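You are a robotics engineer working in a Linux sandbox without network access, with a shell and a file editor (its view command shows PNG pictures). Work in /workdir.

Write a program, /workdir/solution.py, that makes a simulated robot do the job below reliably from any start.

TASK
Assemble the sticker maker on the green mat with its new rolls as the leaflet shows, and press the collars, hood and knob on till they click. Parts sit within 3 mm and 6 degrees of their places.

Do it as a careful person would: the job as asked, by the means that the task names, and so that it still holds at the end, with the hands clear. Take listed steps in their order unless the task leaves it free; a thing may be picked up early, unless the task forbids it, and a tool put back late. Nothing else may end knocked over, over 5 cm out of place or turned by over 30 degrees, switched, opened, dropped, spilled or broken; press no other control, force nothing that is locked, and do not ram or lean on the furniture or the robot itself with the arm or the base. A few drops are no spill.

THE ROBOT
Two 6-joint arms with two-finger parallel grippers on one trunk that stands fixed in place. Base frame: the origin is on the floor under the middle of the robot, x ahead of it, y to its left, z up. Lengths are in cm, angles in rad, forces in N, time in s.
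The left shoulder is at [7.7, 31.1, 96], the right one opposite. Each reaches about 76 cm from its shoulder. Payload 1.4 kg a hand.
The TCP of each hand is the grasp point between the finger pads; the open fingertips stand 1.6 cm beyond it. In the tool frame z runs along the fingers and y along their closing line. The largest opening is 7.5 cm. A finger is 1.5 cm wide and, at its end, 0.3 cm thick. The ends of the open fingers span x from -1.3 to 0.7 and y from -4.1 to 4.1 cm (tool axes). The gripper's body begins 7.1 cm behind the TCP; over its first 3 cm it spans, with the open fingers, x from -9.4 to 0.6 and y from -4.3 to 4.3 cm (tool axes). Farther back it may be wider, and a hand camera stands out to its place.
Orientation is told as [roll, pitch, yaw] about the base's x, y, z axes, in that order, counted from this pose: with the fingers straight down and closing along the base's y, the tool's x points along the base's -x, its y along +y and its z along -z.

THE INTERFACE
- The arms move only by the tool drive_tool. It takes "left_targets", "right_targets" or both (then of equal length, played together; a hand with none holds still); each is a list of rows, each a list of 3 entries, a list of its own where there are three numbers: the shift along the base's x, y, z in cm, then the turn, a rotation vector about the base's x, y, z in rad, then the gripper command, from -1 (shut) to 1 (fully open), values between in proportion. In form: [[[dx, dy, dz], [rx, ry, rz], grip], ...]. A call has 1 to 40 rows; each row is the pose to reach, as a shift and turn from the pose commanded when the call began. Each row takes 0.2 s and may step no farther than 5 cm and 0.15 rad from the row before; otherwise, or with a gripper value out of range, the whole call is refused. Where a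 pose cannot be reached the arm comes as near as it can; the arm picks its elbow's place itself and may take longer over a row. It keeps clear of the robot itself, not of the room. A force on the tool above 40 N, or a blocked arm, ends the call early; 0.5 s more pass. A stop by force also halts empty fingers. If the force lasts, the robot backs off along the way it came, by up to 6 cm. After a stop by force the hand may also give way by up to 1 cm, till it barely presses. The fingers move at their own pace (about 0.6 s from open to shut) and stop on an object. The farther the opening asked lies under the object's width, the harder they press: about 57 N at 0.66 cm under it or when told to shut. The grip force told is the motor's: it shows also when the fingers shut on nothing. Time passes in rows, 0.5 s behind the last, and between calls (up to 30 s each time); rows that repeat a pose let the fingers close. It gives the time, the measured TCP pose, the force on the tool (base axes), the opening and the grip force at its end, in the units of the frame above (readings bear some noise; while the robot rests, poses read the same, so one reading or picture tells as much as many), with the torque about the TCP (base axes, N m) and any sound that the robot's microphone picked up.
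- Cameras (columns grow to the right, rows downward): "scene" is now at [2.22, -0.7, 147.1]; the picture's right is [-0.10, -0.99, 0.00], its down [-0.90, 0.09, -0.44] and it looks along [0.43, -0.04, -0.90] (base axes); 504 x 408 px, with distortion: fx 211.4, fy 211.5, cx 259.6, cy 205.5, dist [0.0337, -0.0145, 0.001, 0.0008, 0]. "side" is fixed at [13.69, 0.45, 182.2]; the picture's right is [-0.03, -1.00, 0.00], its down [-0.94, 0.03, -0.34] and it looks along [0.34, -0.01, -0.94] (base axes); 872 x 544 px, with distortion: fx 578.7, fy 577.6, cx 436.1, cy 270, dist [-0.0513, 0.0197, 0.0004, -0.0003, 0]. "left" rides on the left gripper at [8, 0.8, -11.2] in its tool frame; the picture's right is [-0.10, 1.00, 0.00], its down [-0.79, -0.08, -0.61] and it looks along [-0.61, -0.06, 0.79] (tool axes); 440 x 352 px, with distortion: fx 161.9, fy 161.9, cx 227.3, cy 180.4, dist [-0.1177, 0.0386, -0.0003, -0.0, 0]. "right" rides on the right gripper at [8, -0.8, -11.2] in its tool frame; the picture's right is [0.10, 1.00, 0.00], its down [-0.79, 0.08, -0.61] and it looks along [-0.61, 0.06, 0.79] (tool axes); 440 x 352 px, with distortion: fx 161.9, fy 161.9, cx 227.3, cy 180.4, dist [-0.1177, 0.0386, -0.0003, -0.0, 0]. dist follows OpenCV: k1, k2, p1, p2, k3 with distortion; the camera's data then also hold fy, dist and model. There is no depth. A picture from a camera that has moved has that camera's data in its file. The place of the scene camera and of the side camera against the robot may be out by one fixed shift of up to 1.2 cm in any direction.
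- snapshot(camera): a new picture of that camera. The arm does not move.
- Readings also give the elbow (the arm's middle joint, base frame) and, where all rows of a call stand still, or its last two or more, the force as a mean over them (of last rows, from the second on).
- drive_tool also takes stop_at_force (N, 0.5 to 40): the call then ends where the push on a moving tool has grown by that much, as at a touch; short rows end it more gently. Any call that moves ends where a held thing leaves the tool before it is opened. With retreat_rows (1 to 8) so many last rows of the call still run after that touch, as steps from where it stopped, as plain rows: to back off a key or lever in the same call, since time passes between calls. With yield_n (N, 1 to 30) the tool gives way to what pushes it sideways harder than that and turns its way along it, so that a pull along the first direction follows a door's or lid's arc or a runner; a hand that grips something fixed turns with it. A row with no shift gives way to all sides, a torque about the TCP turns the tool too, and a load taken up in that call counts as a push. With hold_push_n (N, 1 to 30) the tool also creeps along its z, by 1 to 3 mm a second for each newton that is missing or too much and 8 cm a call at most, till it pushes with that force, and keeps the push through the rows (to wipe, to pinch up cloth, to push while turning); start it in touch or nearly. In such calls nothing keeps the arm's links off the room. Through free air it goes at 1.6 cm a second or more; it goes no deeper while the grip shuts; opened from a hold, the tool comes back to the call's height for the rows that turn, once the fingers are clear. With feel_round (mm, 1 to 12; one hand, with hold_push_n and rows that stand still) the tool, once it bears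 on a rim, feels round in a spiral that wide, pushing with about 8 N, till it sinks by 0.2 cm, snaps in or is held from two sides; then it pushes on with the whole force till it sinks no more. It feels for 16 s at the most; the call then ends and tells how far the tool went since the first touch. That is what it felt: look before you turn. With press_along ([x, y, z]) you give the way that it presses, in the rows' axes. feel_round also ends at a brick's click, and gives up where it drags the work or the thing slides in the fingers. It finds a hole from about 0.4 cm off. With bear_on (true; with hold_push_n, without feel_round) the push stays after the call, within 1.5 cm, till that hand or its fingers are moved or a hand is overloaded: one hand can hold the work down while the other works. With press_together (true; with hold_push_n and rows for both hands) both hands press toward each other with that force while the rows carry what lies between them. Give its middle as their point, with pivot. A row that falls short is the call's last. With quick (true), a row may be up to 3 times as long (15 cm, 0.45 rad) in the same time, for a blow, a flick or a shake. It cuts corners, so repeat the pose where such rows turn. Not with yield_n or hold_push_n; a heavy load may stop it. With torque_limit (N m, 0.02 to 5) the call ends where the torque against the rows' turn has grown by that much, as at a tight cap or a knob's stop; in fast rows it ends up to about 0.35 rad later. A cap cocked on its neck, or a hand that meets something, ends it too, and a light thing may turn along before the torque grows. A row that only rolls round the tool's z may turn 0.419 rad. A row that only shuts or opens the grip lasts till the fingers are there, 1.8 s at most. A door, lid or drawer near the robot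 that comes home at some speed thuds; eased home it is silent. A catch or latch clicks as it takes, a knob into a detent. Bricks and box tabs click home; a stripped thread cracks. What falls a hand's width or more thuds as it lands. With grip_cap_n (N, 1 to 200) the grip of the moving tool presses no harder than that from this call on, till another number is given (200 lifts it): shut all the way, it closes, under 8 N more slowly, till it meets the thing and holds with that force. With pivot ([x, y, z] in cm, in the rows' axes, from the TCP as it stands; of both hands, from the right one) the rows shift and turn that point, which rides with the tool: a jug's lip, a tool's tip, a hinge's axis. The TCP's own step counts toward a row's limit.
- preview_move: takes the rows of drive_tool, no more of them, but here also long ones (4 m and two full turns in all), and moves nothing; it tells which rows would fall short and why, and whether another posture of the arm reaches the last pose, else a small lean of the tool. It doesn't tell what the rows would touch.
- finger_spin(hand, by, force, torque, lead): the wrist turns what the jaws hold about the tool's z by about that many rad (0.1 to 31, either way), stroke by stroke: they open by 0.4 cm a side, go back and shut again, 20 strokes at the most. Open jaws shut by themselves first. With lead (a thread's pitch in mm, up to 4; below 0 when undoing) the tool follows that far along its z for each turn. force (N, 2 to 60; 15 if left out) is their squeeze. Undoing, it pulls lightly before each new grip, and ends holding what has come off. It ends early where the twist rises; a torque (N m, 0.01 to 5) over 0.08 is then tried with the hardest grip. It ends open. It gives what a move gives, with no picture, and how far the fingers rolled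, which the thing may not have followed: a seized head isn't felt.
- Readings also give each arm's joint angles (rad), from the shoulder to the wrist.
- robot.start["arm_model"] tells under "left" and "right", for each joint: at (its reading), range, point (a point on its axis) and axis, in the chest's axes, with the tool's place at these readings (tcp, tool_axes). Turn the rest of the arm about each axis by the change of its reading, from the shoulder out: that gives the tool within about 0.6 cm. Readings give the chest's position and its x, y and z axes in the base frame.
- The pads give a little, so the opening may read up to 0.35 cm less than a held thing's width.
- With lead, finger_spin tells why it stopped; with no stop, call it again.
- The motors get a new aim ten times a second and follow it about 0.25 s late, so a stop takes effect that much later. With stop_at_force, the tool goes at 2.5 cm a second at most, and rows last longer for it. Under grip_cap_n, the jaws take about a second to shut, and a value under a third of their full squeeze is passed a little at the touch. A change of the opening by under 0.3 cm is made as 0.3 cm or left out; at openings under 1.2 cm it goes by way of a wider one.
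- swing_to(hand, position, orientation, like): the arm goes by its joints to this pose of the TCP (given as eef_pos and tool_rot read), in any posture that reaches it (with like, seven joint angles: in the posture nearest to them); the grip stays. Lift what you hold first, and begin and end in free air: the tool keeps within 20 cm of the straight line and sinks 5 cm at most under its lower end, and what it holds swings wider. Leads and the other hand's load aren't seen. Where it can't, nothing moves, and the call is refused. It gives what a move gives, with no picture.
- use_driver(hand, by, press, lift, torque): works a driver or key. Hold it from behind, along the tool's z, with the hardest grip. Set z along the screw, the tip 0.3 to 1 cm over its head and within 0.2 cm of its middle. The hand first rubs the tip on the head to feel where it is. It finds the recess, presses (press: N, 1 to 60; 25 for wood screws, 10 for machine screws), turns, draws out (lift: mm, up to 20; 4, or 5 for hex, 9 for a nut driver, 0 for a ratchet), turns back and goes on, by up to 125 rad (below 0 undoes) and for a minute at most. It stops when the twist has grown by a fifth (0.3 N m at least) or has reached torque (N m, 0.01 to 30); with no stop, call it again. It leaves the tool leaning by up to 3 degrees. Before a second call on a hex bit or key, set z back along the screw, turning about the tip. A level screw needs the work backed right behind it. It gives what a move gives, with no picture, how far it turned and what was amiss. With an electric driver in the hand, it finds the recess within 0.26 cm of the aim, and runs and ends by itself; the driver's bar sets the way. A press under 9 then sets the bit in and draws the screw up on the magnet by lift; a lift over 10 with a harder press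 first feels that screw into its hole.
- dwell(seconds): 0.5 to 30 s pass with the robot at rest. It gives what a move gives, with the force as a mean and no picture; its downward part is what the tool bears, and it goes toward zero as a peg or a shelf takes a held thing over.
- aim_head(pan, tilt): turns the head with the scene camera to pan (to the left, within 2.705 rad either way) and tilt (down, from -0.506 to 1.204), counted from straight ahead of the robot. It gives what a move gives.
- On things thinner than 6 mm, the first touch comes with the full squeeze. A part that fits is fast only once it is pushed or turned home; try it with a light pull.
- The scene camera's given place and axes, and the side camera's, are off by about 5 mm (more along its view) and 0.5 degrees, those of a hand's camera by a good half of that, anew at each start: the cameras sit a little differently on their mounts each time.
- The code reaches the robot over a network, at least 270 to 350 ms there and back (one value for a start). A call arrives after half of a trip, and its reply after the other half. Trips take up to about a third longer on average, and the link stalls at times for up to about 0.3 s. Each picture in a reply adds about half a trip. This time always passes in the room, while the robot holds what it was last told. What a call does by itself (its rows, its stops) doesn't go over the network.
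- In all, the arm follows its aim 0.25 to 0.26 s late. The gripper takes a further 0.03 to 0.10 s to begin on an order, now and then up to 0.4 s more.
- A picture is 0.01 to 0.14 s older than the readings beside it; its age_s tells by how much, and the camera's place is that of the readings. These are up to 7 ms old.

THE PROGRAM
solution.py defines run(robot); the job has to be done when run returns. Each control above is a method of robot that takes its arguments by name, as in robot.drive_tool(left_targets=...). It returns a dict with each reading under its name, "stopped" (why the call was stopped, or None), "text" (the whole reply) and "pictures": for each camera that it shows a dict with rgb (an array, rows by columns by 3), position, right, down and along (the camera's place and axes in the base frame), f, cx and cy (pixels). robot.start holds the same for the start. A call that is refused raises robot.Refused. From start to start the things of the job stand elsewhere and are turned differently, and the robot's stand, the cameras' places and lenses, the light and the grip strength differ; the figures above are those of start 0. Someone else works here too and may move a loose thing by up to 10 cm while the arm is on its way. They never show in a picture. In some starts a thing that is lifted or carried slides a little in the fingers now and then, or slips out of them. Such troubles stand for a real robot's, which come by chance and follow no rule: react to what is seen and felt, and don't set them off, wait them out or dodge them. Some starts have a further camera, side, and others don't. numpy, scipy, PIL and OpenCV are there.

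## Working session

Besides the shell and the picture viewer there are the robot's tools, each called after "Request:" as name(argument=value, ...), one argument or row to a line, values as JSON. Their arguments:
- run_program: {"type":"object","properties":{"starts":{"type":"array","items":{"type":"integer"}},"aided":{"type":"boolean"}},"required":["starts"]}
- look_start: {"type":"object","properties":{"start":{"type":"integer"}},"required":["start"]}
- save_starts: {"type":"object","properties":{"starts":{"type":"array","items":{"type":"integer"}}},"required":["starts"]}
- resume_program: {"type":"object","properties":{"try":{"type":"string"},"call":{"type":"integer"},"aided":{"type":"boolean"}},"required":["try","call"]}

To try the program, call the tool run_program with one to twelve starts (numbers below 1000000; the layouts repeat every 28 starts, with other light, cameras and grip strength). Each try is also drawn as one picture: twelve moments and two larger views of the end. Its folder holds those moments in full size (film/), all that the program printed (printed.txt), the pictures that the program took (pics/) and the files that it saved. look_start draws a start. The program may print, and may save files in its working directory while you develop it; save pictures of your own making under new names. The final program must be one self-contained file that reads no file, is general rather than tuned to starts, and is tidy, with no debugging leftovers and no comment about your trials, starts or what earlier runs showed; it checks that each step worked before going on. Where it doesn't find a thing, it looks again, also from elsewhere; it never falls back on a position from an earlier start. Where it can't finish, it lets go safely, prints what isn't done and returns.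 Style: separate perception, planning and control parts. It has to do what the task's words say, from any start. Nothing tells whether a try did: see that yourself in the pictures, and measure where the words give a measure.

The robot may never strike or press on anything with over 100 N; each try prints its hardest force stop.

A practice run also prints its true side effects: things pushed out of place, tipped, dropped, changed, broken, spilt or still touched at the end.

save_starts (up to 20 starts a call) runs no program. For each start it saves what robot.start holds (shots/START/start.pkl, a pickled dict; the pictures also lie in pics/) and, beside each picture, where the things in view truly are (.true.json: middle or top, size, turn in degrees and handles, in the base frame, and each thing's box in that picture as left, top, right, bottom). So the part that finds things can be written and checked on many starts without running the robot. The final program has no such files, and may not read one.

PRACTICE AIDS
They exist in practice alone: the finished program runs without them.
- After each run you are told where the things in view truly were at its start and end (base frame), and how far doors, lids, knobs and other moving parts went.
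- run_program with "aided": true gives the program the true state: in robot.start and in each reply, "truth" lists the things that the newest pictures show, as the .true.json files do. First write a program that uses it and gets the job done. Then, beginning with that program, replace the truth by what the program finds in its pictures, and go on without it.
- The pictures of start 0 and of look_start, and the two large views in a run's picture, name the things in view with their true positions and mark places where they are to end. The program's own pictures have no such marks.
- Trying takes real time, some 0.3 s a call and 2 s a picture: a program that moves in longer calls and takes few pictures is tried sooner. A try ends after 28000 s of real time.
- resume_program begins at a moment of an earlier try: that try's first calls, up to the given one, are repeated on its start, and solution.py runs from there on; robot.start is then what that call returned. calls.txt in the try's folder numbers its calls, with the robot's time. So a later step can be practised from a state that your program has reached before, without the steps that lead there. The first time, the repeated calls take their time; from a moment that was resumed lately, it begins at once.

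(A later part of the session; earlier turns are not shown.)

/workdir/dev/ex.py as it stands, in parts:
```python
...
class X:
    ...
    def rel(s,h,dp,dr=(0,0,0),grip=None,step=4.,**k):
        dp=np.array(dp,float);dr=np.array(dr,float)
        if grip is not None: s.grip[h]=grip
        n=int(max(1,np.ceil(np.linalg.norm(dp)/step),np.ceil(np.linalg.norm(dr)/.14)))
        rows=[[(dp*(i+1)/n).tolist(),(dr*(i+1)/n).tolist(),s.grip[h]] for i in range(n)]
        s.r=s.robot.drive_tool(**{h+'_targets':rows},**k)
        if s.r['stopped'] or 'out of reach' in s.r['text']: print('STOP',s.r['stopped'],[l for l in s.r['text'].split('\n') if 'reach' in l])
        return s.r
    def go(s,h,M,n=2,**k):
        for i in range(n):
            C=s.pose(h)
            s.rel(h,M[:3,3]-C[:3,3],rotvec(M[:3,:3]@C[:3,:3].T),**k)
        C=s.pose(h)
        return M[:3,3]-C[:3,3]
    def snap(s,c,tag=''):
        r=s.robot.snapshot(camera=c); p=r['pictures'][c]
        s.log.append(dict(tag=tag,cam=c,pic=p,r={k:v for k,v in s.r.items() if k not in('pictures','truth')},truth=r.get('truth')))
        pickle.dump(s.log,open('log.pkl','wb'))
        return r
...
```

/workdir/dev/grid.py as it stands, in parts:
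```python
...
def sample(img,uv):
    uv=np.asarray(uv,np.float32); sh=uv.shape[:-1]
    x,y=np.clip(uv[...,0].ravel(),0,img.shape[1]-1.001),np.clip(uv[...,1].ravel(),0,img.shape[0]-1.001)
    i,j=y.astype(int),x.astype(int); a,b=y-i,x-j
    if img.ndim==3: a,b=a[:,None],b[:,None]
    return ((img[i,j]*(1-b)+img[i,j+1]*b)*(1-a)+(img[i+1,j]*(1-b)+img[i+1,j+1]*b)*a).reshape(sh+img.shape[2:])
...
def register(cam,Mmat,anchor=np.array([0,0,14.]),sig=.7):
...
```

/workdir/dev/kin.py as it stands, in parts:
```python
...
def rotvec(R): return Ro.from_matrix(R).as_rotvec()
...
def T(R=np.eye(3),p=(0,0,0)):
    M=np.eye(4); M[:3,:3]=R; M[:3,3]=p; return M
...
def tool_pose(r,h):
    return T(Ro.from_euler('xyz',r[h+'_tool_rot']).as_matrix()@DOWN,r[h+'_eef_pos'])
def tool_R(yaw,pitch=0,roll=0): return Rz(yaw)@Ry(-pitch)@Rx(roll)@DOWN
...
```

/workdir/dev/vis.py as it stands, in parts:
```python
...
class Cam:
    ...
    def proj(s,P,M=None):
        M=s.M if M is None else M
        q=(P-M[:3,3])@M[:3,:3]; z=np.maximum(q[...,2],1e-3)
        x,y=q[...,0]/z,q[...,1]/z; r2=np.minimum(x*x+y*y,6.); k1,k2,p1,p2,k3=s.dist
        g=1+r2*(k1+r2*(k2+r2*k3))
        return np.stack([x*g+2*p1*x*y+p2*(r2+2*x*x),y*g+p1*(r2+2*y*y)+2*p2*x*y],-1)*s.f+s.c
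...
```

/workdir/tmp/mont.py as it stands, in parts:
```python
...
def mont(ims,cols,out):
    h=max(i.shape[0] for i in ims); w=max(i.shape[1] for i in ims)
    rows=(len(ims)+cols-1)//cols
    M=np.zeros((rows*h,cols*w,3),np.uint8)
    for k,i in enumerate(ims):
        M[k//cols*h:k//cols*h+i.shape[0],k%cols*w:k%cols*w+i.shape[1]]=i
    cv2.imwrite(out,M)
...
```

View /workdir/tmp/a.png

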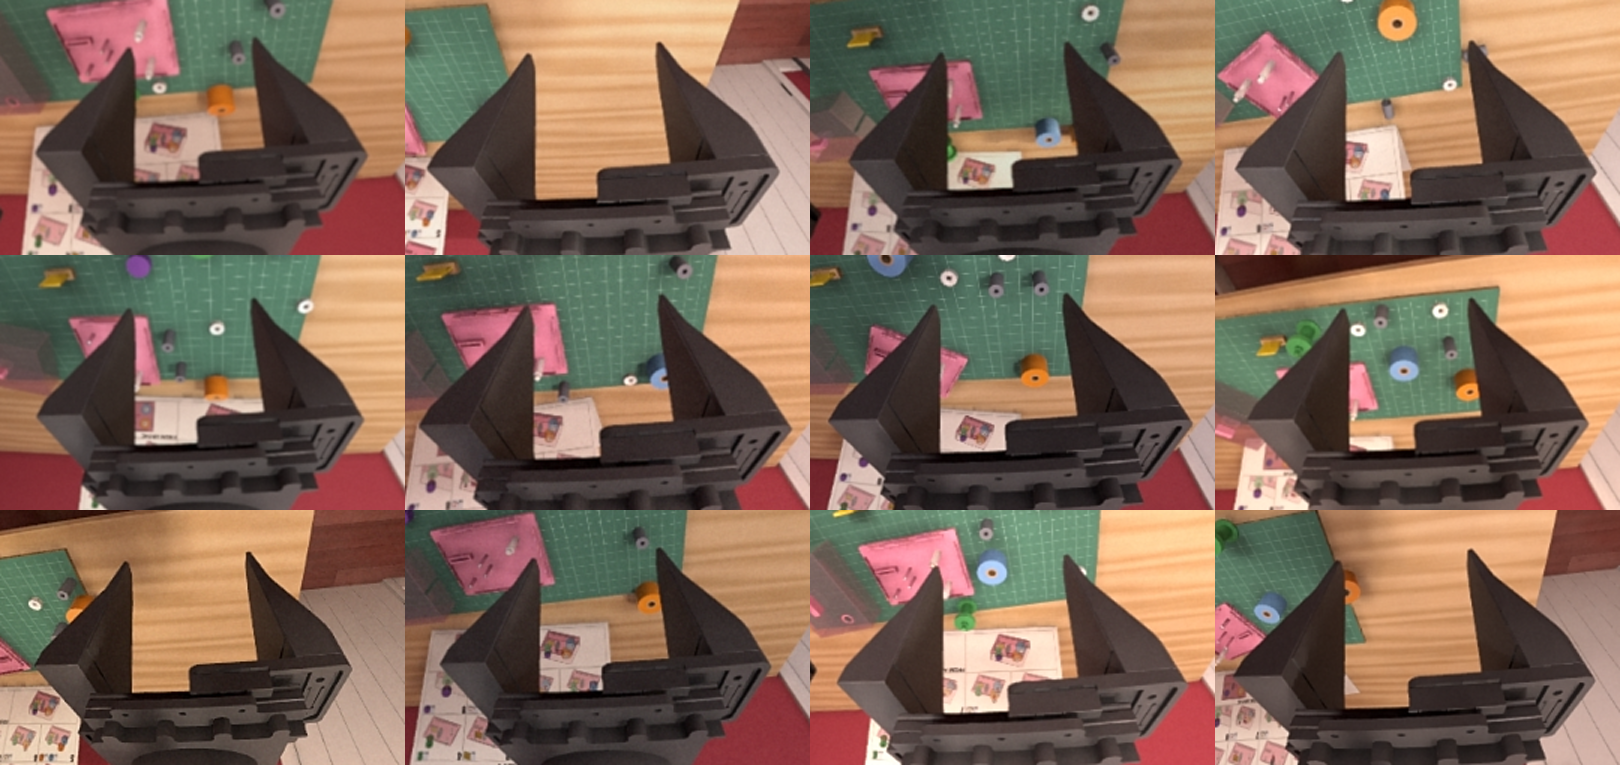

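```bash
cd /workdir/dev; cat > fit.py <<'E'
from grid import *
from scipy.optimize import least_squares
def contour(prims,eye,step):
    """prims: ('c',x,y,r,z0,z1) ('b',x,y,hx,hy,z0,z1) ('r',x,y,r,z)  -> points, tangents, ids"""
    P,Tn,I=[],[],[]
    def add(p,t,i): P.append(p); Tn.append(np.broadcast_to(t,p.shape)); I.append(np.full(len(p),i))
    for i,pr in enumerate(prims):
        x,y=pr[1:3]
        if pr[0] in 'cr':
            r=pr[3]; n=max(8,int(round(2*np.pi*np.round(r,1)/step))); a=np.arange(n)*2*np.pi/n
            N=np.c_[np.cos(a),np.sin(a),0*a]
            for z in pr[4:6]: add(N*r+[x,y,z],np.c_[-N[:,1],N[:,0],0*a],i)
            if pr[0]=='c':
                d=eye[:2]-[x,y]; L=np.hypot(*d); n=max(1,int(np.round(pr[5]-pr[4],1)/step))
                for s in (-1,1):
                    b=np.arctan2(d[1],d[0])+s*np.arccos(min(r/L,1))
                    add(np.c_[np.full(n,x+r*np.cos(b)),np.full(n,y+r*np.sin(b)),pr[4]+(np.arange(n)+.5)/n*(pr[5]-pr[4])],np.array([0,0,1.]),i)
        else:
            c=np.array([x,y,(pr[5]+pr[6])/2]); h=np.array([pr[3],pr[4],(pr[6]-pr[5])/2])
            for k in range(3):
                n=int(2*np.round(h[k],1)/step)
                if n<1: continue
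                for s1 in (-1,1):
                    for s2 in (-1,1):
                        p=np.zeros((n,3)); p[:,k]=(np.arange(n)+.5)/n*2-1; p[:,(k+1)%3]=s1; p[:,(k+2)%3]=s2
                        add(c+p*h,np.eye(3)[k],i)
    return np.vstack(P),np.vstack(Tn),np.concatenate(I)
def hidden(prims,P,eye,eps=.03):
    D=eye-P; L=np.linalg.norm(D,axis=1); D=D/L[:,None]; D=np.where(abs(D)<1e-9,1e-9,D); out=np.zeros(len(P),bool)
    for pr in prims:
        if pr[0]=='r': continue
        z=(np.array([pr[-2]+eps,pr[-1]-eps])-P[:,2:])/D[:,2:]; lo,hi=z.min(1),z.max(1); o=P[:,:2]-pr[1:3]
        if pr[0]=='c':
            a=(D[:,:2]**2).sum(1); b=(o*D[:,:2]).sum(1); q=b*b-a*((o*o).sum(1)-(pr[3]-eps)**2); s=np.sqrt(np.maximum(q,0))
            lo=np.maximum(lo,(-b-s)/a); hi=np.where(q>0,np.minimum(hi,(-b+s)/a),-1)
        else:
            for k in (0,1):
                t=(np.array([-1,1])*(pr[3+k]-eps)-o[:,k:k+1])/D[:,k:k+1]; lo=np.maximum(lo,t.min(1)); hi=np.minimum(hi,t.max(1))
        out|=(hi>np.maximum(lo,0))&(lo<L)
    return out
def tf(M,P): return P@M[:3,:3].T+M[:3,3]
def fingermask(cam):
    if not hasattr(cam,'fm'):
        im=cv2.medianBlur(cam.rgb,5).astype(int); dark=(im.max(2)<95)&(im[...,1]<=im[...,0]+3)
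        n,lab=cv2.connectedComponents(dark.astype(np.uint8)); m=lab==lab[330,225]
        cam.fm=cv2.dilate(m.astype(np.uint8),np.ones((7,7)))>0
    return cam.fm
def measure(cam,uv,n,rad):
    if not hasattr(cam,'f32'): cam.f32=cam.rgb.astype(np.float32)
    t=np.arange(-rad-1,rad+1.01,.5); tg=n[:,::-1]*[1,-1]
    pr=sum(sample(cam.f32,uv[:,None]+n[:,None]*t[:,None]+s*tg[:,None]) for s in (-.7,0,.7))/3
    g=np.linalg.norm(pr[:,2:]-pr[:,:-2],axis=2); t=t[1:-1]
    pk=(g[:,1:-1]>=g[:,:-2])&(g[:,1:-1]>g[:,2:])
    k=np.argmax(g[:,1:-1]*pk*np.exp(-.5*(t[1:-1]/rad*1.3)**2),1)+1; i=np.arange(len(k))
    a,b,c=g[i,k-1],g[i,k],g[i,k+1]
    return t[k]+.25*(a-c)/np.minimum(a-2*b+c,-1e-3),b*pk.any(1)
def calib(fn,x0,cams,step=.3,rads=(4,3,2,1.5,1.5),sig=None,occ=()):
    x=np.array(x0,float)
    for rad in rads:
        obs=[]; prims,M=fn(x)
        for c in cams:
            eye=tf(inv(M),c.M[:3,3]); P,Tn,I=contour(prims,eye,step)
            W=tf(M,P); uv=c.proj(W); t=c.proj(tf(M,P+.02*Tn))-uv; L=np.linalg.norm(t,axis=1); n=t[:,::-1]*[1,-1]/L[:,None]
            ok=~hidden(prims,P,eye)&(uv>4).all(1)&(uv<[c.w-5,c.h-5]).all(1)&((W-c.M[:3,3])@c.M[:3,2]>3)
            ok[ok]=~fingermask(c)[uv[ok,1].astype(int),uv[ok,0].astype(int)]
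            for pp,MM in occ: ok&=~hidden(pp,tf(inv(MM),W),tf(inv(MM),c.M[:3,3]),-.1)
            if ok.sum()<4: continue
            d,g=measure(c,uv[ok],n[ok],rad)
            obs.append((c,eye,ok,uv[ok]+n[ok]*d[:,None],n[ok],np.minimum(g/30,1)*np.minimum(L[ok]*step/.02/2,1)**.5))
        def local(x): 
            pr,M=fn(x); return pr,M
        # linearise with fixed sample counts
        def res(x):
            pr,M=fn(x); out=[]
            for (c,eye,ok,m,n,w),P0 in zip(obs,base):
                P=contour_like(pr,prims,eye,step)
                out.append(w*((c.proj(tf(M,P[ok]))-m)*n).sum(1))
            return np.concatenate(out)
        base=[0]*len(obs); r0=res(x); J=np.array([(res(x+1e-4*e)-r0)/1e-4 for e in np.eye(len(x))]).T; dx=np.zeros(len(x))
        for it in range(6):
            r=r0+J@dx; W=1/(1+(r/(rad*.3))**2); H=J.T@(J*W[:,None])+np.eye(len(x))*30
            dx=np.linalg.solve(H,-J.T@(W*r0))
        x=x+dx
    return x,np.sqrt(np.diag(np.linalg.inv(H)))*.4,np.median(abs(r))
def contour_like(pr,ref,eye,step):
    P=contour(pr,eye,step)[0]; return P
def draw(cam,prims,M,s=5,half=45,step=.12,ctr=None):
    eye=tf(inv(M),cam.M[:3,3]); P,_,_=contour(prims,eye,step); P=P[~hidden(prims,P,eye)]; uv=cam.proj(tf(M,P))
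    c=np.round(np.median(uv,0) if ctr is None else cam.proj(tf(M,np.array(ctr)))).astype(int)-half
    im=cv2.warpAffine(cam.rgb[...,::-1],np.array([[s,0,-c[0]*s],[0,s,-c[1]*s]],float),(2*half*s,2*half*s),flags=cv2.INTER_CUBIC)
    for p in (uv-c)*s:
        if abs(p).max()<5000: cv2.circle(im,tuple(np.round(p).astype(int)),0,(255,255,0),1)
    return im
E
sed -i 's/np.round(r,1)/np.round(r+.013,1)/; s/np.round(pr\[5\]-pr\[4\],1)/np.round(pr[5]-pr[4]+.013,1)/; s/np.round(h\[k\],1)/np.round(h[k]+.013,1)/' fit.py
cat > t4.py <<'E'
import pickle,sys; sys.path.insert(0,'../tmp')
from fit import *; from mont import mont
np.set_printoptions(precision=3,suppress=True,linewidth=170)
C1=pickle.load(open('cams1.pkl','rb'))[:11]; O=pickle.load(open('cams2.pkl','rb'))
C=C1+[c for c in O['005_start1'] if c.hand=='left' and c.tag=='rand']
pickle.dump(C,open('camsL.pkl','wb'))
names='X Y yaw hx hy fz sx sy sr sh tr th px py pr ph qx qy qr qh gx gy ghx ghy gh ihx ihy rh rx0 rxw ry0 ryw rxl ryl'.split()
def fn(x):
    v=dict(zip(names,x)); g=lambda s:[v[k] for k in s.split()]; fz=v['fz']
    pr=[('b',0,0,v['hx'],v['hy'],0,fz)]
    for s in (-1,1):
        pr+=[('c',v['sx'],s*v['sy'],v['sr'],fz,v['sh']),('c',v['sx'],s*v['sy'],v['tr'],v['sh'],v['th']),('c',v['px'],s*v['py'],v['pr'],fz,v['ph'])]
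        pr+=[('b',s*v['rx0'],0,v['rxw'],v['rxl'],fz,v['rh']),('b',0,s*v['ry0'],v['ryl'],v['ryw'],fz,v['rh'])]
    pr+=[('c',*g('qx qy qr fz qh')),('b',*g('gx gy ghx ghy fz gh')),('b',*g('gx gy ihx ihy'),v['gh']-.001,v['gh'])]
    return pr,T(Rz(v['yaw']),[v['X'],v['Y'],74.9])
x0=[43.5,3,-np.pi/2,8.95,6.95,.4,-5.3,3.3,.55,4.6,.4,5.7,1.2,1.1,.25,3.6,5.6,3.6,.3,3.0,5.8,-1.4,2.1,.6,1.4,1.75,.25,1.1,8.3,.2,6.3,.2,5,7]
if __name__=='__main__':
    x,sd,m=calib(fn,x0,C,rads=(3,2,2,1.5,1.5,1.2,1.2))
    print(m,' '.join('%s %.3f(%.3f)'%a for a in zip(names,x,sd)))
    pr,M=fn(x); pickle.dump(x,open('basex.pkl','wb'))
    mont([draw(C[k],pr,M,s=4,half=90) for k in (1,3,4,5)],2,'../tmp/a.png')
E
time python3 t4.py
```

```text
0.15057959729952117 X 43.515(0.001) Y 2.991(0.003) yaw -1.571(0.000) hx 9.030(0.002) hy 7.013(0.001) fz 0.991(0.003) sx -5.029(0.003) sy 3.300(0.002) sr 0.597(0.001) sh 4.841(0.005) tr 0.381(0.003) th 5.646(0.006) px 1.204(0.004) py 1.045(0.003) pr 0.292(0.002) ph 3.648(0.012) qx 5.513(0.007) qy 3.411(0.006) qr 0.392(0.004) qh 3.419(0.012) gx 5.598(0.006) gy -1.599(0.003) ghx 2.099(0.006) ghy 0.559(0.002) gh 2.079(0.005) ihx 1.726(0.010) ihy 0.230(0.002) rh 0.979(0.073) rx0 8.344(0.073) rxw 0.007(0.073) ry0 6.336(0.073) ryw 0.005(0.073) rxl 4.961(0.073) ryl 7.019(0.073)
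real	0m18.030s
user	0m18.633s
sys	0m0.224s
```

View /workdir/tmp/a.png

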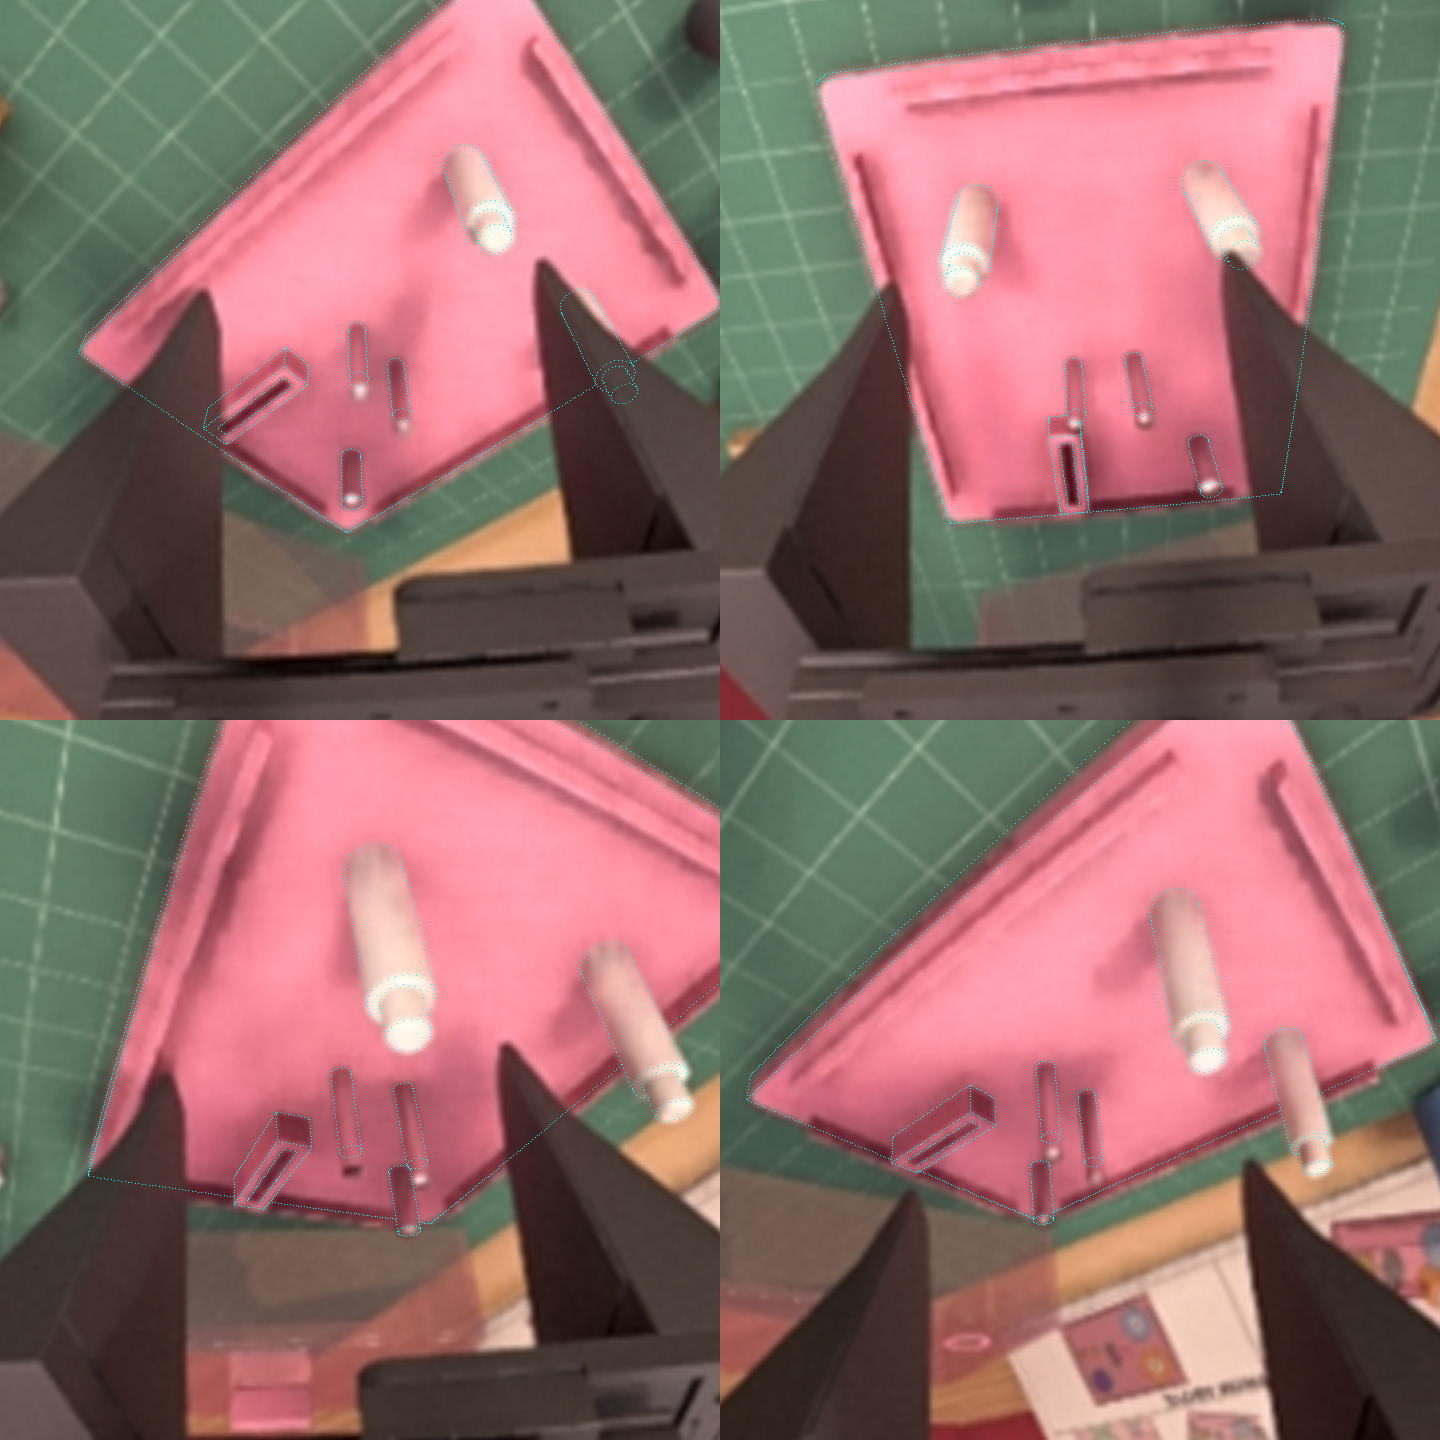

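```bash
cd /workdir/dev; cat > t5.py <<'E'
from t4 import *
x=pickle.load(open('basex.pkl','rb')); v=dict(zip(names,x)); v.update(rh=1.6,rx0=8.35,rxw=.15,ry0=6.35,ryw=.15,ph=4.0,qh=3.6)
x,sd,m=calib(fn,[v[k] for k in names],C,rads=(2,1.5,1.5,1.2,1.2))
print(m,' '.join('%s %.3f'%a for a in zip(names,x))); base=fn(x); ims=[draw(C[4],*base,s=4,half=45,ctr=[2,0,3.]),draw(C[4],*base,s=4,half=45,ctr=[-7,-4,1.])]
def part(name,nm,x0,f,views,half=30):
    nm=nm.split()
    def g(x):
        v=dict(zip(nm,x)); return f(v),T(rot([v.get('a',0),v.get('b',0),0])@Rz(v.get('yaw',0)),[v['X'],v['Y'],v.get('Z',74.9)])
    near=[c for c in C+CR if np.linalg.norm(c.M[:3,3]-[x0[0],x0[1],77])<28]
    x,sd,m=calib(g,x0,near,step=.2,rads=(3,2,1.5,1.2,1.2),occ=[base])
    print(name,len(near),'%.2f'%m,' '.join('%s %.3f'%a for a in zip(nm,x)))
    for c in views: ims.append(draw(c,*g(x),s=180//half,half=half,step=.15))
    return g(x)
CR=pickle.load(open('cams1.pkl','rb'))[11:16]
part('roller','X Y r h hr',[41.9,16,1,3.8,.33],lambda v:[('c',0,0,v['r'],0,v['h']),('r',0,0,v['hr'],v['h'])],[C[4],C[7]])
part('roll','X Y r h hr cr',[54.7,25.2,2.5,3.8,.65,.9],lambda v:[('c',0,0,v['r'],0,v['h']),('r',0,0,v['hr'],v['h']),('r',0,0,v['cr'],v['h'])],[C[10]],half=36)
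part('collar','X Y r h hr',[32.5,-7.3,1.15,.95,.4],lambda v:[('c',0,0,v['r'],0,v['h']),('r',0,0,v['hr'],v['h'])],[CR[1],CR[4]],half=20)
part('spool','X Y r z1 r2 z2 z3 r3 z4 r4 z5',[47.9,16.8,2.1,.25,1.05,4.1,4.4,.6,5.6,.4,6.6],lambda v:[('c',0,0,v['r'],0,v['z1']),('c',0,0,v['r2'],v['z1'],v['z2']),('c',0,0,v['r'],v['z2'],v['z3']),('c',0,0,v['r3'],v['z3'],v['z4']),('c',0,0,v['r4'],v['z4'],v['z5'])],[C[6],C[7],C[1]],half=36)
part('guide','X Y yaw hx hy h ax ay ah',[29.5,-3,1.571,1.7,.2,4,2.2,.75,1.],lambda v:[('b',0,0,v['hx'],v['hy'],0,v['h']),('b',0,0,v['ax'],v['ay'],0,v['ah'])],[C[2],C[4]],half=36)
mont(ims,4,'../tmp/a.png')
E
time python3 t5.py
```

```text
0.1526201846203846 X 43.509 Y 3.001 yaw -1.571 hx 9.022 hy 7.007 fz 1.019 sx -5.020 sy 3.300 sr 0.598 sh 4.843 tr 0.382 th 5.648 px 1.211 py 1.044 pr 0.291 ph 4.234 qx 5.518 qy 3.415 qr 0.393 qh 3.424 gx 5.605 gy -1.594 ghx 2.105 ghy 0.562 gh 2.083 ihx 1.725 ihy 0.230 rh 1.716 rx0 8.299 rxw 0.002 ry0 6.448 ryw 0.157 rxl 5.007 ryl 6.995
roller 27 0.10 X 41.923 Y 16.017 r 1.001 h 3.808 hr 0.313
roll 11 0.12 X 54.732 Y 25.224 r 2.503 h 3.783 hr 0.611 cr 0.611
collar 14 0.15 X 32.512 Y -7.301 r 1.180 h 0.950 hr 0.369
spool 21 0.09 X 47.919 Y 16.813 r 2.092 z1 0.318 r2 1.181 z2 4.109 z3 4.109 r3 0.688 z4 5.527 r4 0.407 z5 6.489
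guide 15 0.13 X 29.513 Y -3.002 yaw 1.570 hx 1.681 hy 0.187 h 3.959 ax 2.304 ay 0.799 ah 0.972
real	0m17.278s
user	0m17.654s
sys	0m0.254s
```

View /workdir/tmp/a.png

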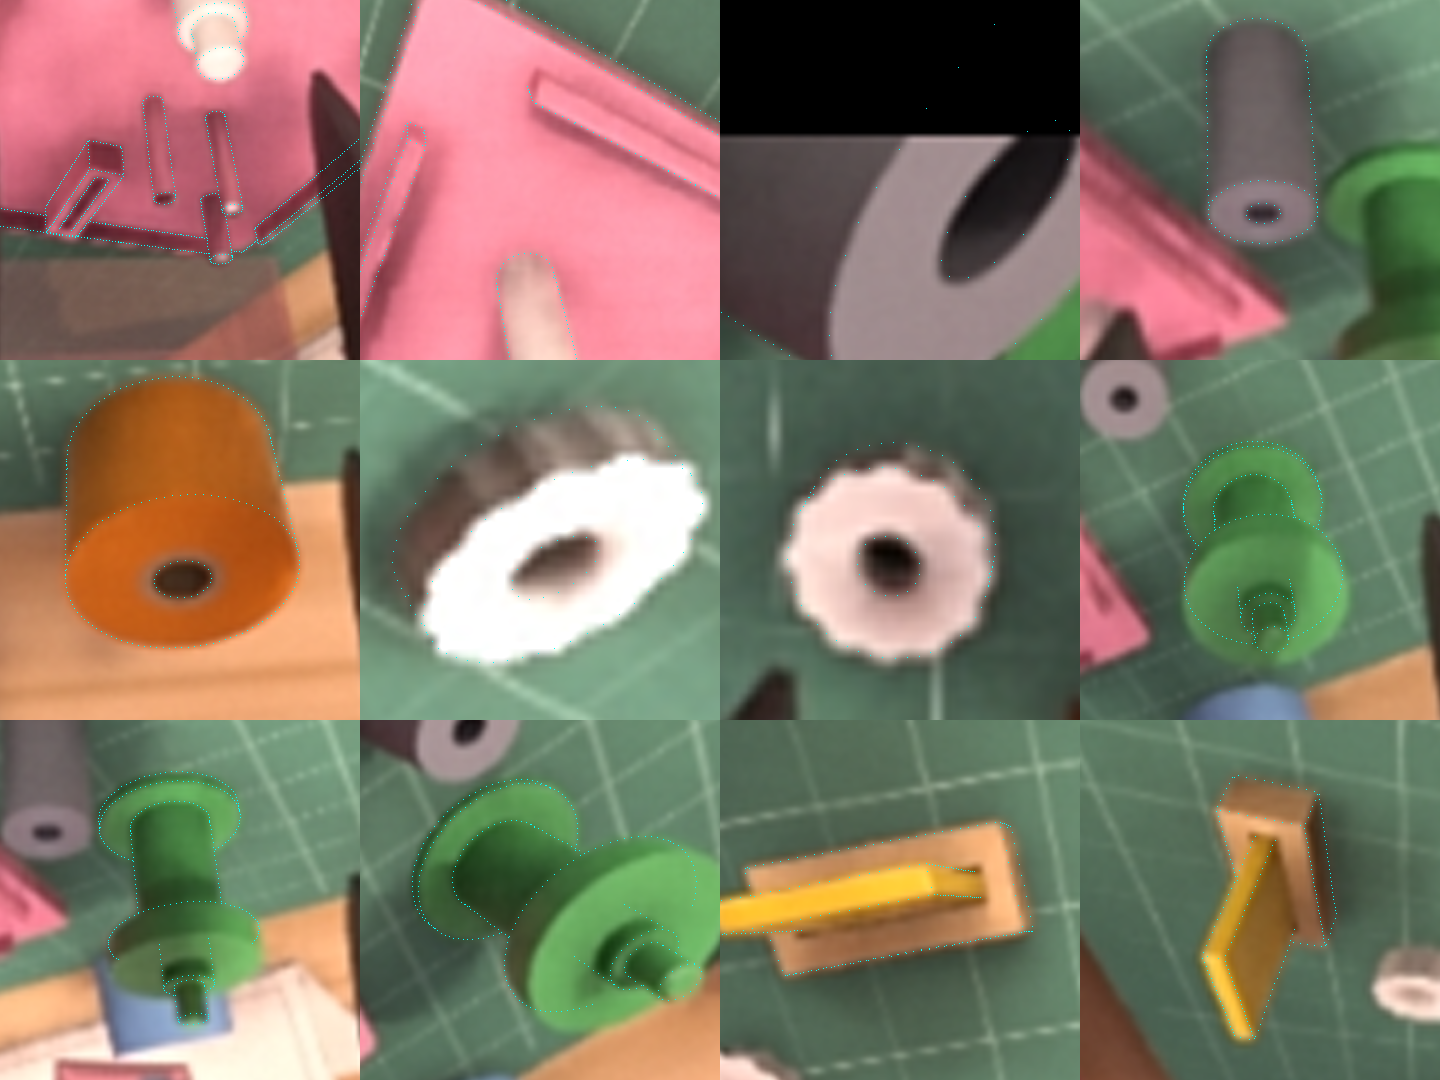

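```bash
cd /workdir; cat > solution.py <<'E'
import sys; sys.path.insert(0,'/workdir/dev')
from ex import *
def run(robot):
    x=X(robot); rad=np.radians
    x.go('right',T(tool_R(rad(40),0),[36,-22,95]),n=1)
    x.go('left',T(tool_R(rad(-30),0),[38,12,90]),n=1)
    x.go('right',T(tool_R(rad(70),rad(62)),[37,-4,95]),n=2)
    for yaw,p in ((-20,[38,7,86]),(-60,[39,8,86]),(-110,[40,12,86]),(25,[37,8,86])):
        x.go('left',T(tool_R(rad(yaw),0),p),n=2)
        x.snap('right','grip'); x.snap('left','gripL')
    x.go('left',T(tool_R(rad(-20),0),[38,7,86]),n=2)
    for g in (0,-.5,-1):
        x.rel('left',[0,0,0],grip=g); x.snap('right','grip'); x.snap('left','gripL'); print(g,x.r['left_grip_width'])
    x.go('right',T(tool_R(rad(40),0),[36,-22,95]),n=1)
    x.go('left',T(tool_R(rad(0),0),[33,22,88]),n=1)
    for g in (1,.5,0,-.5,-.8,-1):
        x.rel('left',[0,0,0],grip=g); x.snap('left','own'); print(g,x.r['left_grip_width'])
    x.go('left',T(tool_R(0,0),[28,42,95]),n=1)
    for p,yaw,pitch in (([34,-14,84],20,35),([40,-12,88],100,30),([40,-22,86],60,20),([42,-12,87],-30,25),([45,-16,86],17,0),([52,-13,86],17,20)):
        x.go('right',T(tool_R(rad(yaw),rad(pitch)),p),n=1); x.snap('right','hood')
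    x.go('right',T(tool_R(0,0),[28,-42,95]),n=1)
    x.snap('scene','s'); x.snap('side','s')
    x.r=robot.aim_head(pan=0,tilt=1.2); print(x.r['text']); x.snap('scene','s')
E
```

```text
(no output)
```

Request:
run_program(
  starts=[1],
  aided=true,
)

```text
start 1: the program ran to its end; ended at 78 s after 63 calls; force stops 0; side effects: none; picture: runs/009_start1/film.png
truly, at the start (base frame, cm): sticker maker base middle [43.5, 3.0, 77.8], turned -90.0 degrees; adhesive roll middle [54.7, 25.2, 76.8], turned -142.0 degrees; pinch roller middle [34.5, 28.0, 76.8], turned 17.0 degrees; backing paper roll middle [56.9, 12.6, 76.6], turned -159.0 degrees; pinch roller middle [41.9, 16.0, 76.8], turned 73.0 degrees; take-up spool middle [47.9, 16.8, 78.2], turned -71.0 degrees; exit guide middle [29.5, -3.0, 76.9], turned -90.0 degrees; retaining collar middle [32.5, -7.3, 75.4], turned -96.0 degrees; retaining collar middle [50.1, 35.7, 75.4], turned 45.0 degrees; clear hood middle [47.1, -16.9, 78.5], turned 17.0 degrees; winding knob middle [23.4, 8.9, 75.6], turned 70.0 degrees; green project board middle [40.0, 3.0, 74.9], turned -90.0 degrees
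truly, at the end (base frame, cm): sticker maker base middle [43.5, 3.0, 77.8], turned -90.0 degrees; adhesive roll middle [54.7, 25.2, 76.8], turned -142.0 degrees; pinch roller middle [34.5, 28.0, 76.8], turned 17.0 degrees; backing paper roll middle [56.9, 12.6, 76.6], turned -159.0 degrees; pinch roller middle [41.9, 16.0, 76.8], turned 73.0 degrees; take-up spool middle [47.9, 16.8, 78.2], turned -71.0 degrees; exit guide middle [29.5, -3.0, 76.9], turned -90.0 degrees; retaining collar middle [32.5, -7.3, 75.4], turned -96.0 degrees; retaining collar middle [50.1, 35.7, 75.4], turned 45.0 degrees; clear hood middle [47.1, -16.9, 78.5], turned 17.0 degrees; winding knob middle [23.4, 8.9, 75.6], turned 70.0 degrees
0 3.82
-0.5 1.91
-1 0.0
1 7.49
0.5 5.62
0 3.82
-0.5 1.91
-0.8 0.79
-1 0.0
time_s: 77.7
left_eef_pos: [27.85, 42.36, 95.12]
left_tool_rot: [0.005, -0.002, 0.002]
left_wrist_force: [-0.2, -0.8, 0.5]
left_ft_torque: [0.02, 0.0, 0.02]
left_grip_width: 0.0
left_finger_force: 44.7
left_joint angles: [-0.438, 0.073, 0.0, 1.864, 1.201, 1.574, -0.436]
left_elbow: [9.52, 31.71, 122.29]
right_eef_pos: [28.35, -41.67, 95.47]
right_tool_rot: [-0.004, -0.019, 0.004]
right_wrist_force: [0.4, -0.1, -0.3]
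right_ft_torque: [0.0, -0.02, -0.01]
right_grip_width: 7.49
right_finger_force: 0.2
right_joint angles: [-0.414, 0.063, 0.0, 1.859, 1.201, 1.566, -0.417]
right_elbow: [9.31, -31.5, 122.3]
chest position: [0.02, 0.0, 96.02]
chest axes: [[1.0, 0.0, 0.0], [0.0, 1.0, 0.0], [0.0, 0.0, 1.0]]
head pan, tilt: [0.002, 1.201]
```

```bash
cd /workdir/dev; cat > t6.py <<'E'
import pickle,sys,glob; sys.path.insert(0,'../tmp')
from fit import *; from mont import mont
np.set_printoptions(precision=2,suppress=True,linewidth=170)
L=pickle.load(open(sorted(glob.glob('../runs/*/log.pkl'))[-1],'rb')); D=[]
for l in L:
    c=Cam(l['pic']); c.tag=l['tag']; c.r=l['r']; c.hand=l['cam']; D.append(c)
    if c.hand in SIDE:
        Mt=tool_pose(l['r'],l['cam']); 
        if c.hand=='right': c.M[1,3]-=.6
        o=register(c,T(np.eye(3),[40,3,74.9])); Tt=c.M@inv(c.M0)@Mt
        print(l['cam'][0],'%-5s %.2f'%(l['tag'],o[0]),o[1],'%3.0f'%o[3],'tcp',Tt[:3,3]-Mt[:3,3],'rot',np.degrees(rotvec(Tt[:3,:3]@Mt[:3,:3].T)))
pickle.dump(D,open('cams3.pkl','wb'))
mont([cv2.resize(c.rgb[:250,60:380,::-1],None,fx=1.7,fy=1.7,interpolation=cv2.INTER_CUBIC) for c in D if c.tag=='grip'][:6],3,'../tmp/a.png')
E
python3 t6.py | grep -v own
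```

```text
r grip  0.96 1160   3 tcp [ 0.51 -0.88 -1.12] rot [-2.45  2.12 -1.03]
l gripL 0.98 4780  13 tcp [ 0.09 -0.11 -0.03] rot [ 1.63 -1.79 -0.39]
r grip  0.96 1218   3 tcp [ 0.5  -0.87 -1.11] rot [-2.49  2.11 -1.01]
l gripL 0.95 3113   5 tcp [ 0.03 -0.1   0.03] rot [ 1.32 -1.9  -0.4 ]
r grip  0.97 1183   3 tcp [ 0.51 -0.86 -1.12] rot [-2.46  2.14 -1.  ]
l gripL 0.95 3469   4 tcp [ 0.03 -0.12  0.16] rot [ 1.09 -1.69 -0.63]
r grip  0.96 1161   3 tcp [ 0.5  -0.86 -1.11] rot [-2.48  2.12 -0.99]
l gripL 0.98 3625  16 tcp [-0.02 -0.28 -0.08] rot [ 1.92 -1.53 -0.69]
r grip  0.96 1147   3 tcp [ 0.5  -0.86 -1.13] rot [-2.44  2.12 -0.98]
l gripL 0.97 4743  14 tcp [ 0.12 -0.12  0.  ] rot [ 1.55 -1.89 -0.36]
r grip  0.96 1182   3 tcp [ 0.51 -0.86 -1.1 ] rot [-2.5   2.13 -0.97]
l gripL 0.98 4757  14 tcp [ 0.08 -0.14 -0.03] rot [ 1.56 -1.81 -0.36]
r grip  0.96 1167   3 tcp [ 0.5  -0.85 -1.11] rot [-2.48  2.13 -0.96]
l gripL 0.98 4746  14 tcp [ 0.04 -0.15 -0.06] rot [ 1.61 -1.81 -0.43]
r hood  0.98 3146  43 tcp [ 0.06 -0.96 -0.46] rot [-2.53  1.26 -0.56]
r hood  0.92 1353   3 tcp [ 0.13 -0.78 -0.04] rot [-3.44  1.44  0.7 ]
r hood  0.99 2333  60 tcp [-0.07 -0.57 -0.08] rot [-2.4   2.32  0.3 ]
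r hood  0.96 1871  17 tcp [-0.07 -0.69 -0.01] rot [-2.67  1.11  0.1 ]
r hood  0.96 2497   9 tcp [ 0.04 -0.46  0.33] rot [-2.62  1.59  0.53]
r hood  0.92 599  20 tcp [-0.19 -0.66 -0.19] rot [-2.52  2.13 -0.18]
```

View /workdir/tmp/a.png

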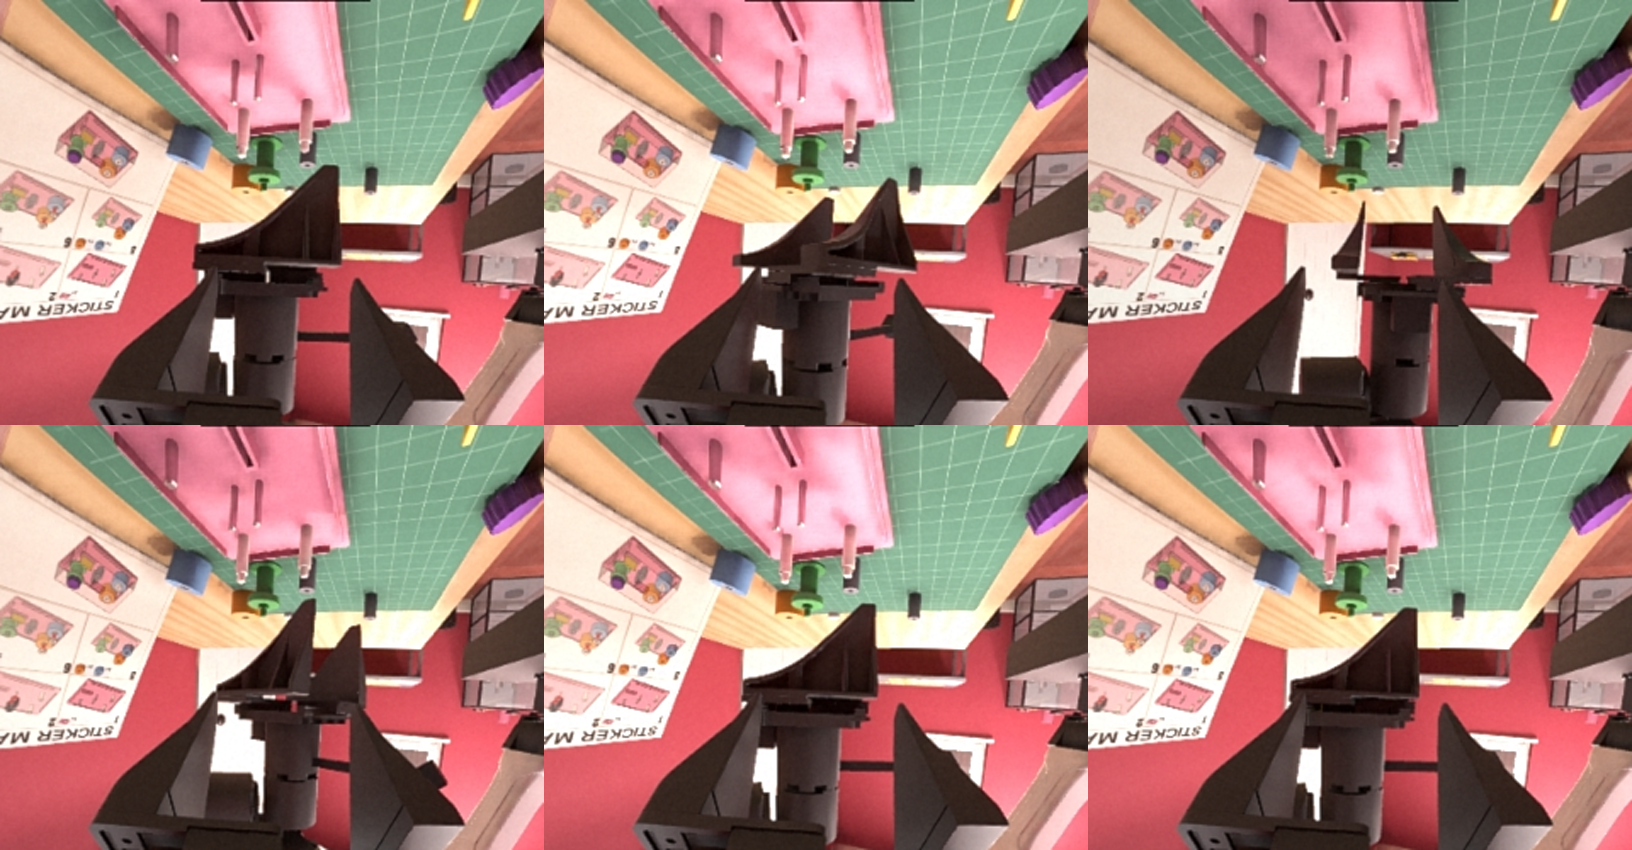

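```bash
cd /workdir/dev; cat > t7.py <<'E'
import pickle,sys,glob; sys.path.insert(0,'../tmp')
from fit import *; from mont import mont
np.set_printoptions(precision=2,suppress=True,linewidth=170)
D=pickle.load(open('cams3.pkl','rb'))
G=[c for c in D if c.tag=='grip']; Lf=[c for c in D if c.tag=='gripL']
def tool(c): return c.M@inv(c.M0)@tool_pose(c.r,'left')
print('mount',inv(tool_pose(Lf[0].r,'left'))@Lf[0].M0)
def rect(c,M,ax,val,lo,hi,s=30):
    a,z=np.meshgrid(np.arange(lo,hi,1/s),np.arange(-16,3,1/s)); P=np.zeros(a.shape+(3,)); P[...,ax]=a; P[...,1-ax]=val; P[...,2]=z
    uv=c.proj(tf(M,P)).astype(np.float32); im=cv2.remap(c.rgb[...,::-1].copy(),uv[...,0],uv[...,1],cv2.INTER_CUBIC)
    im=(255*(im/255.)**.6).astype(np.uint8)
    for x in range(lo,hi):
        for z in range(-16,3): cv2.circle(im,((x-lo)*s,(z+16)*s),2 if x and z else 3,(255,255,0) if x%5 and z%5 else (0,0,255),-1)
    return im
for k in range(7): print(k,tf(inv(tool(Lf[k])),G[k].M[:3,3]))
mont([rect(G[0],tool(Lf[0]),0,-3.75,-11,12),rect(G[6],tool(Lf[6]),0,0,-11,12),rect(G[2],tool(Lf[2]),1,-.3,-11,12),rect(G[3],tool(Lf[3]),0,0,-11,12)],2,'../tmp/a.png')
E
python3 t7.py
```

```text
mount [[ -0.1   -0.79  -0.61   8.05]
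 [  1.    -0.08  -0.06   0.89]
 [ -0.    -0.61   0.79 -11.24]
 [  0.     0.     0.     1.  ]]
0 [ -4.07 -24.58  -7.61]
1 [-19.43 -17.47  -7.41]
2 [-29.88   4.38  -7.01]
3 [ 13.56 -21.42  -7.83]
4 [ -4.01 -24.5   -7.08]
5 [ -4.12 -24.37  -7.18]
6 [ -4.21 -24.4   -7.44]
```

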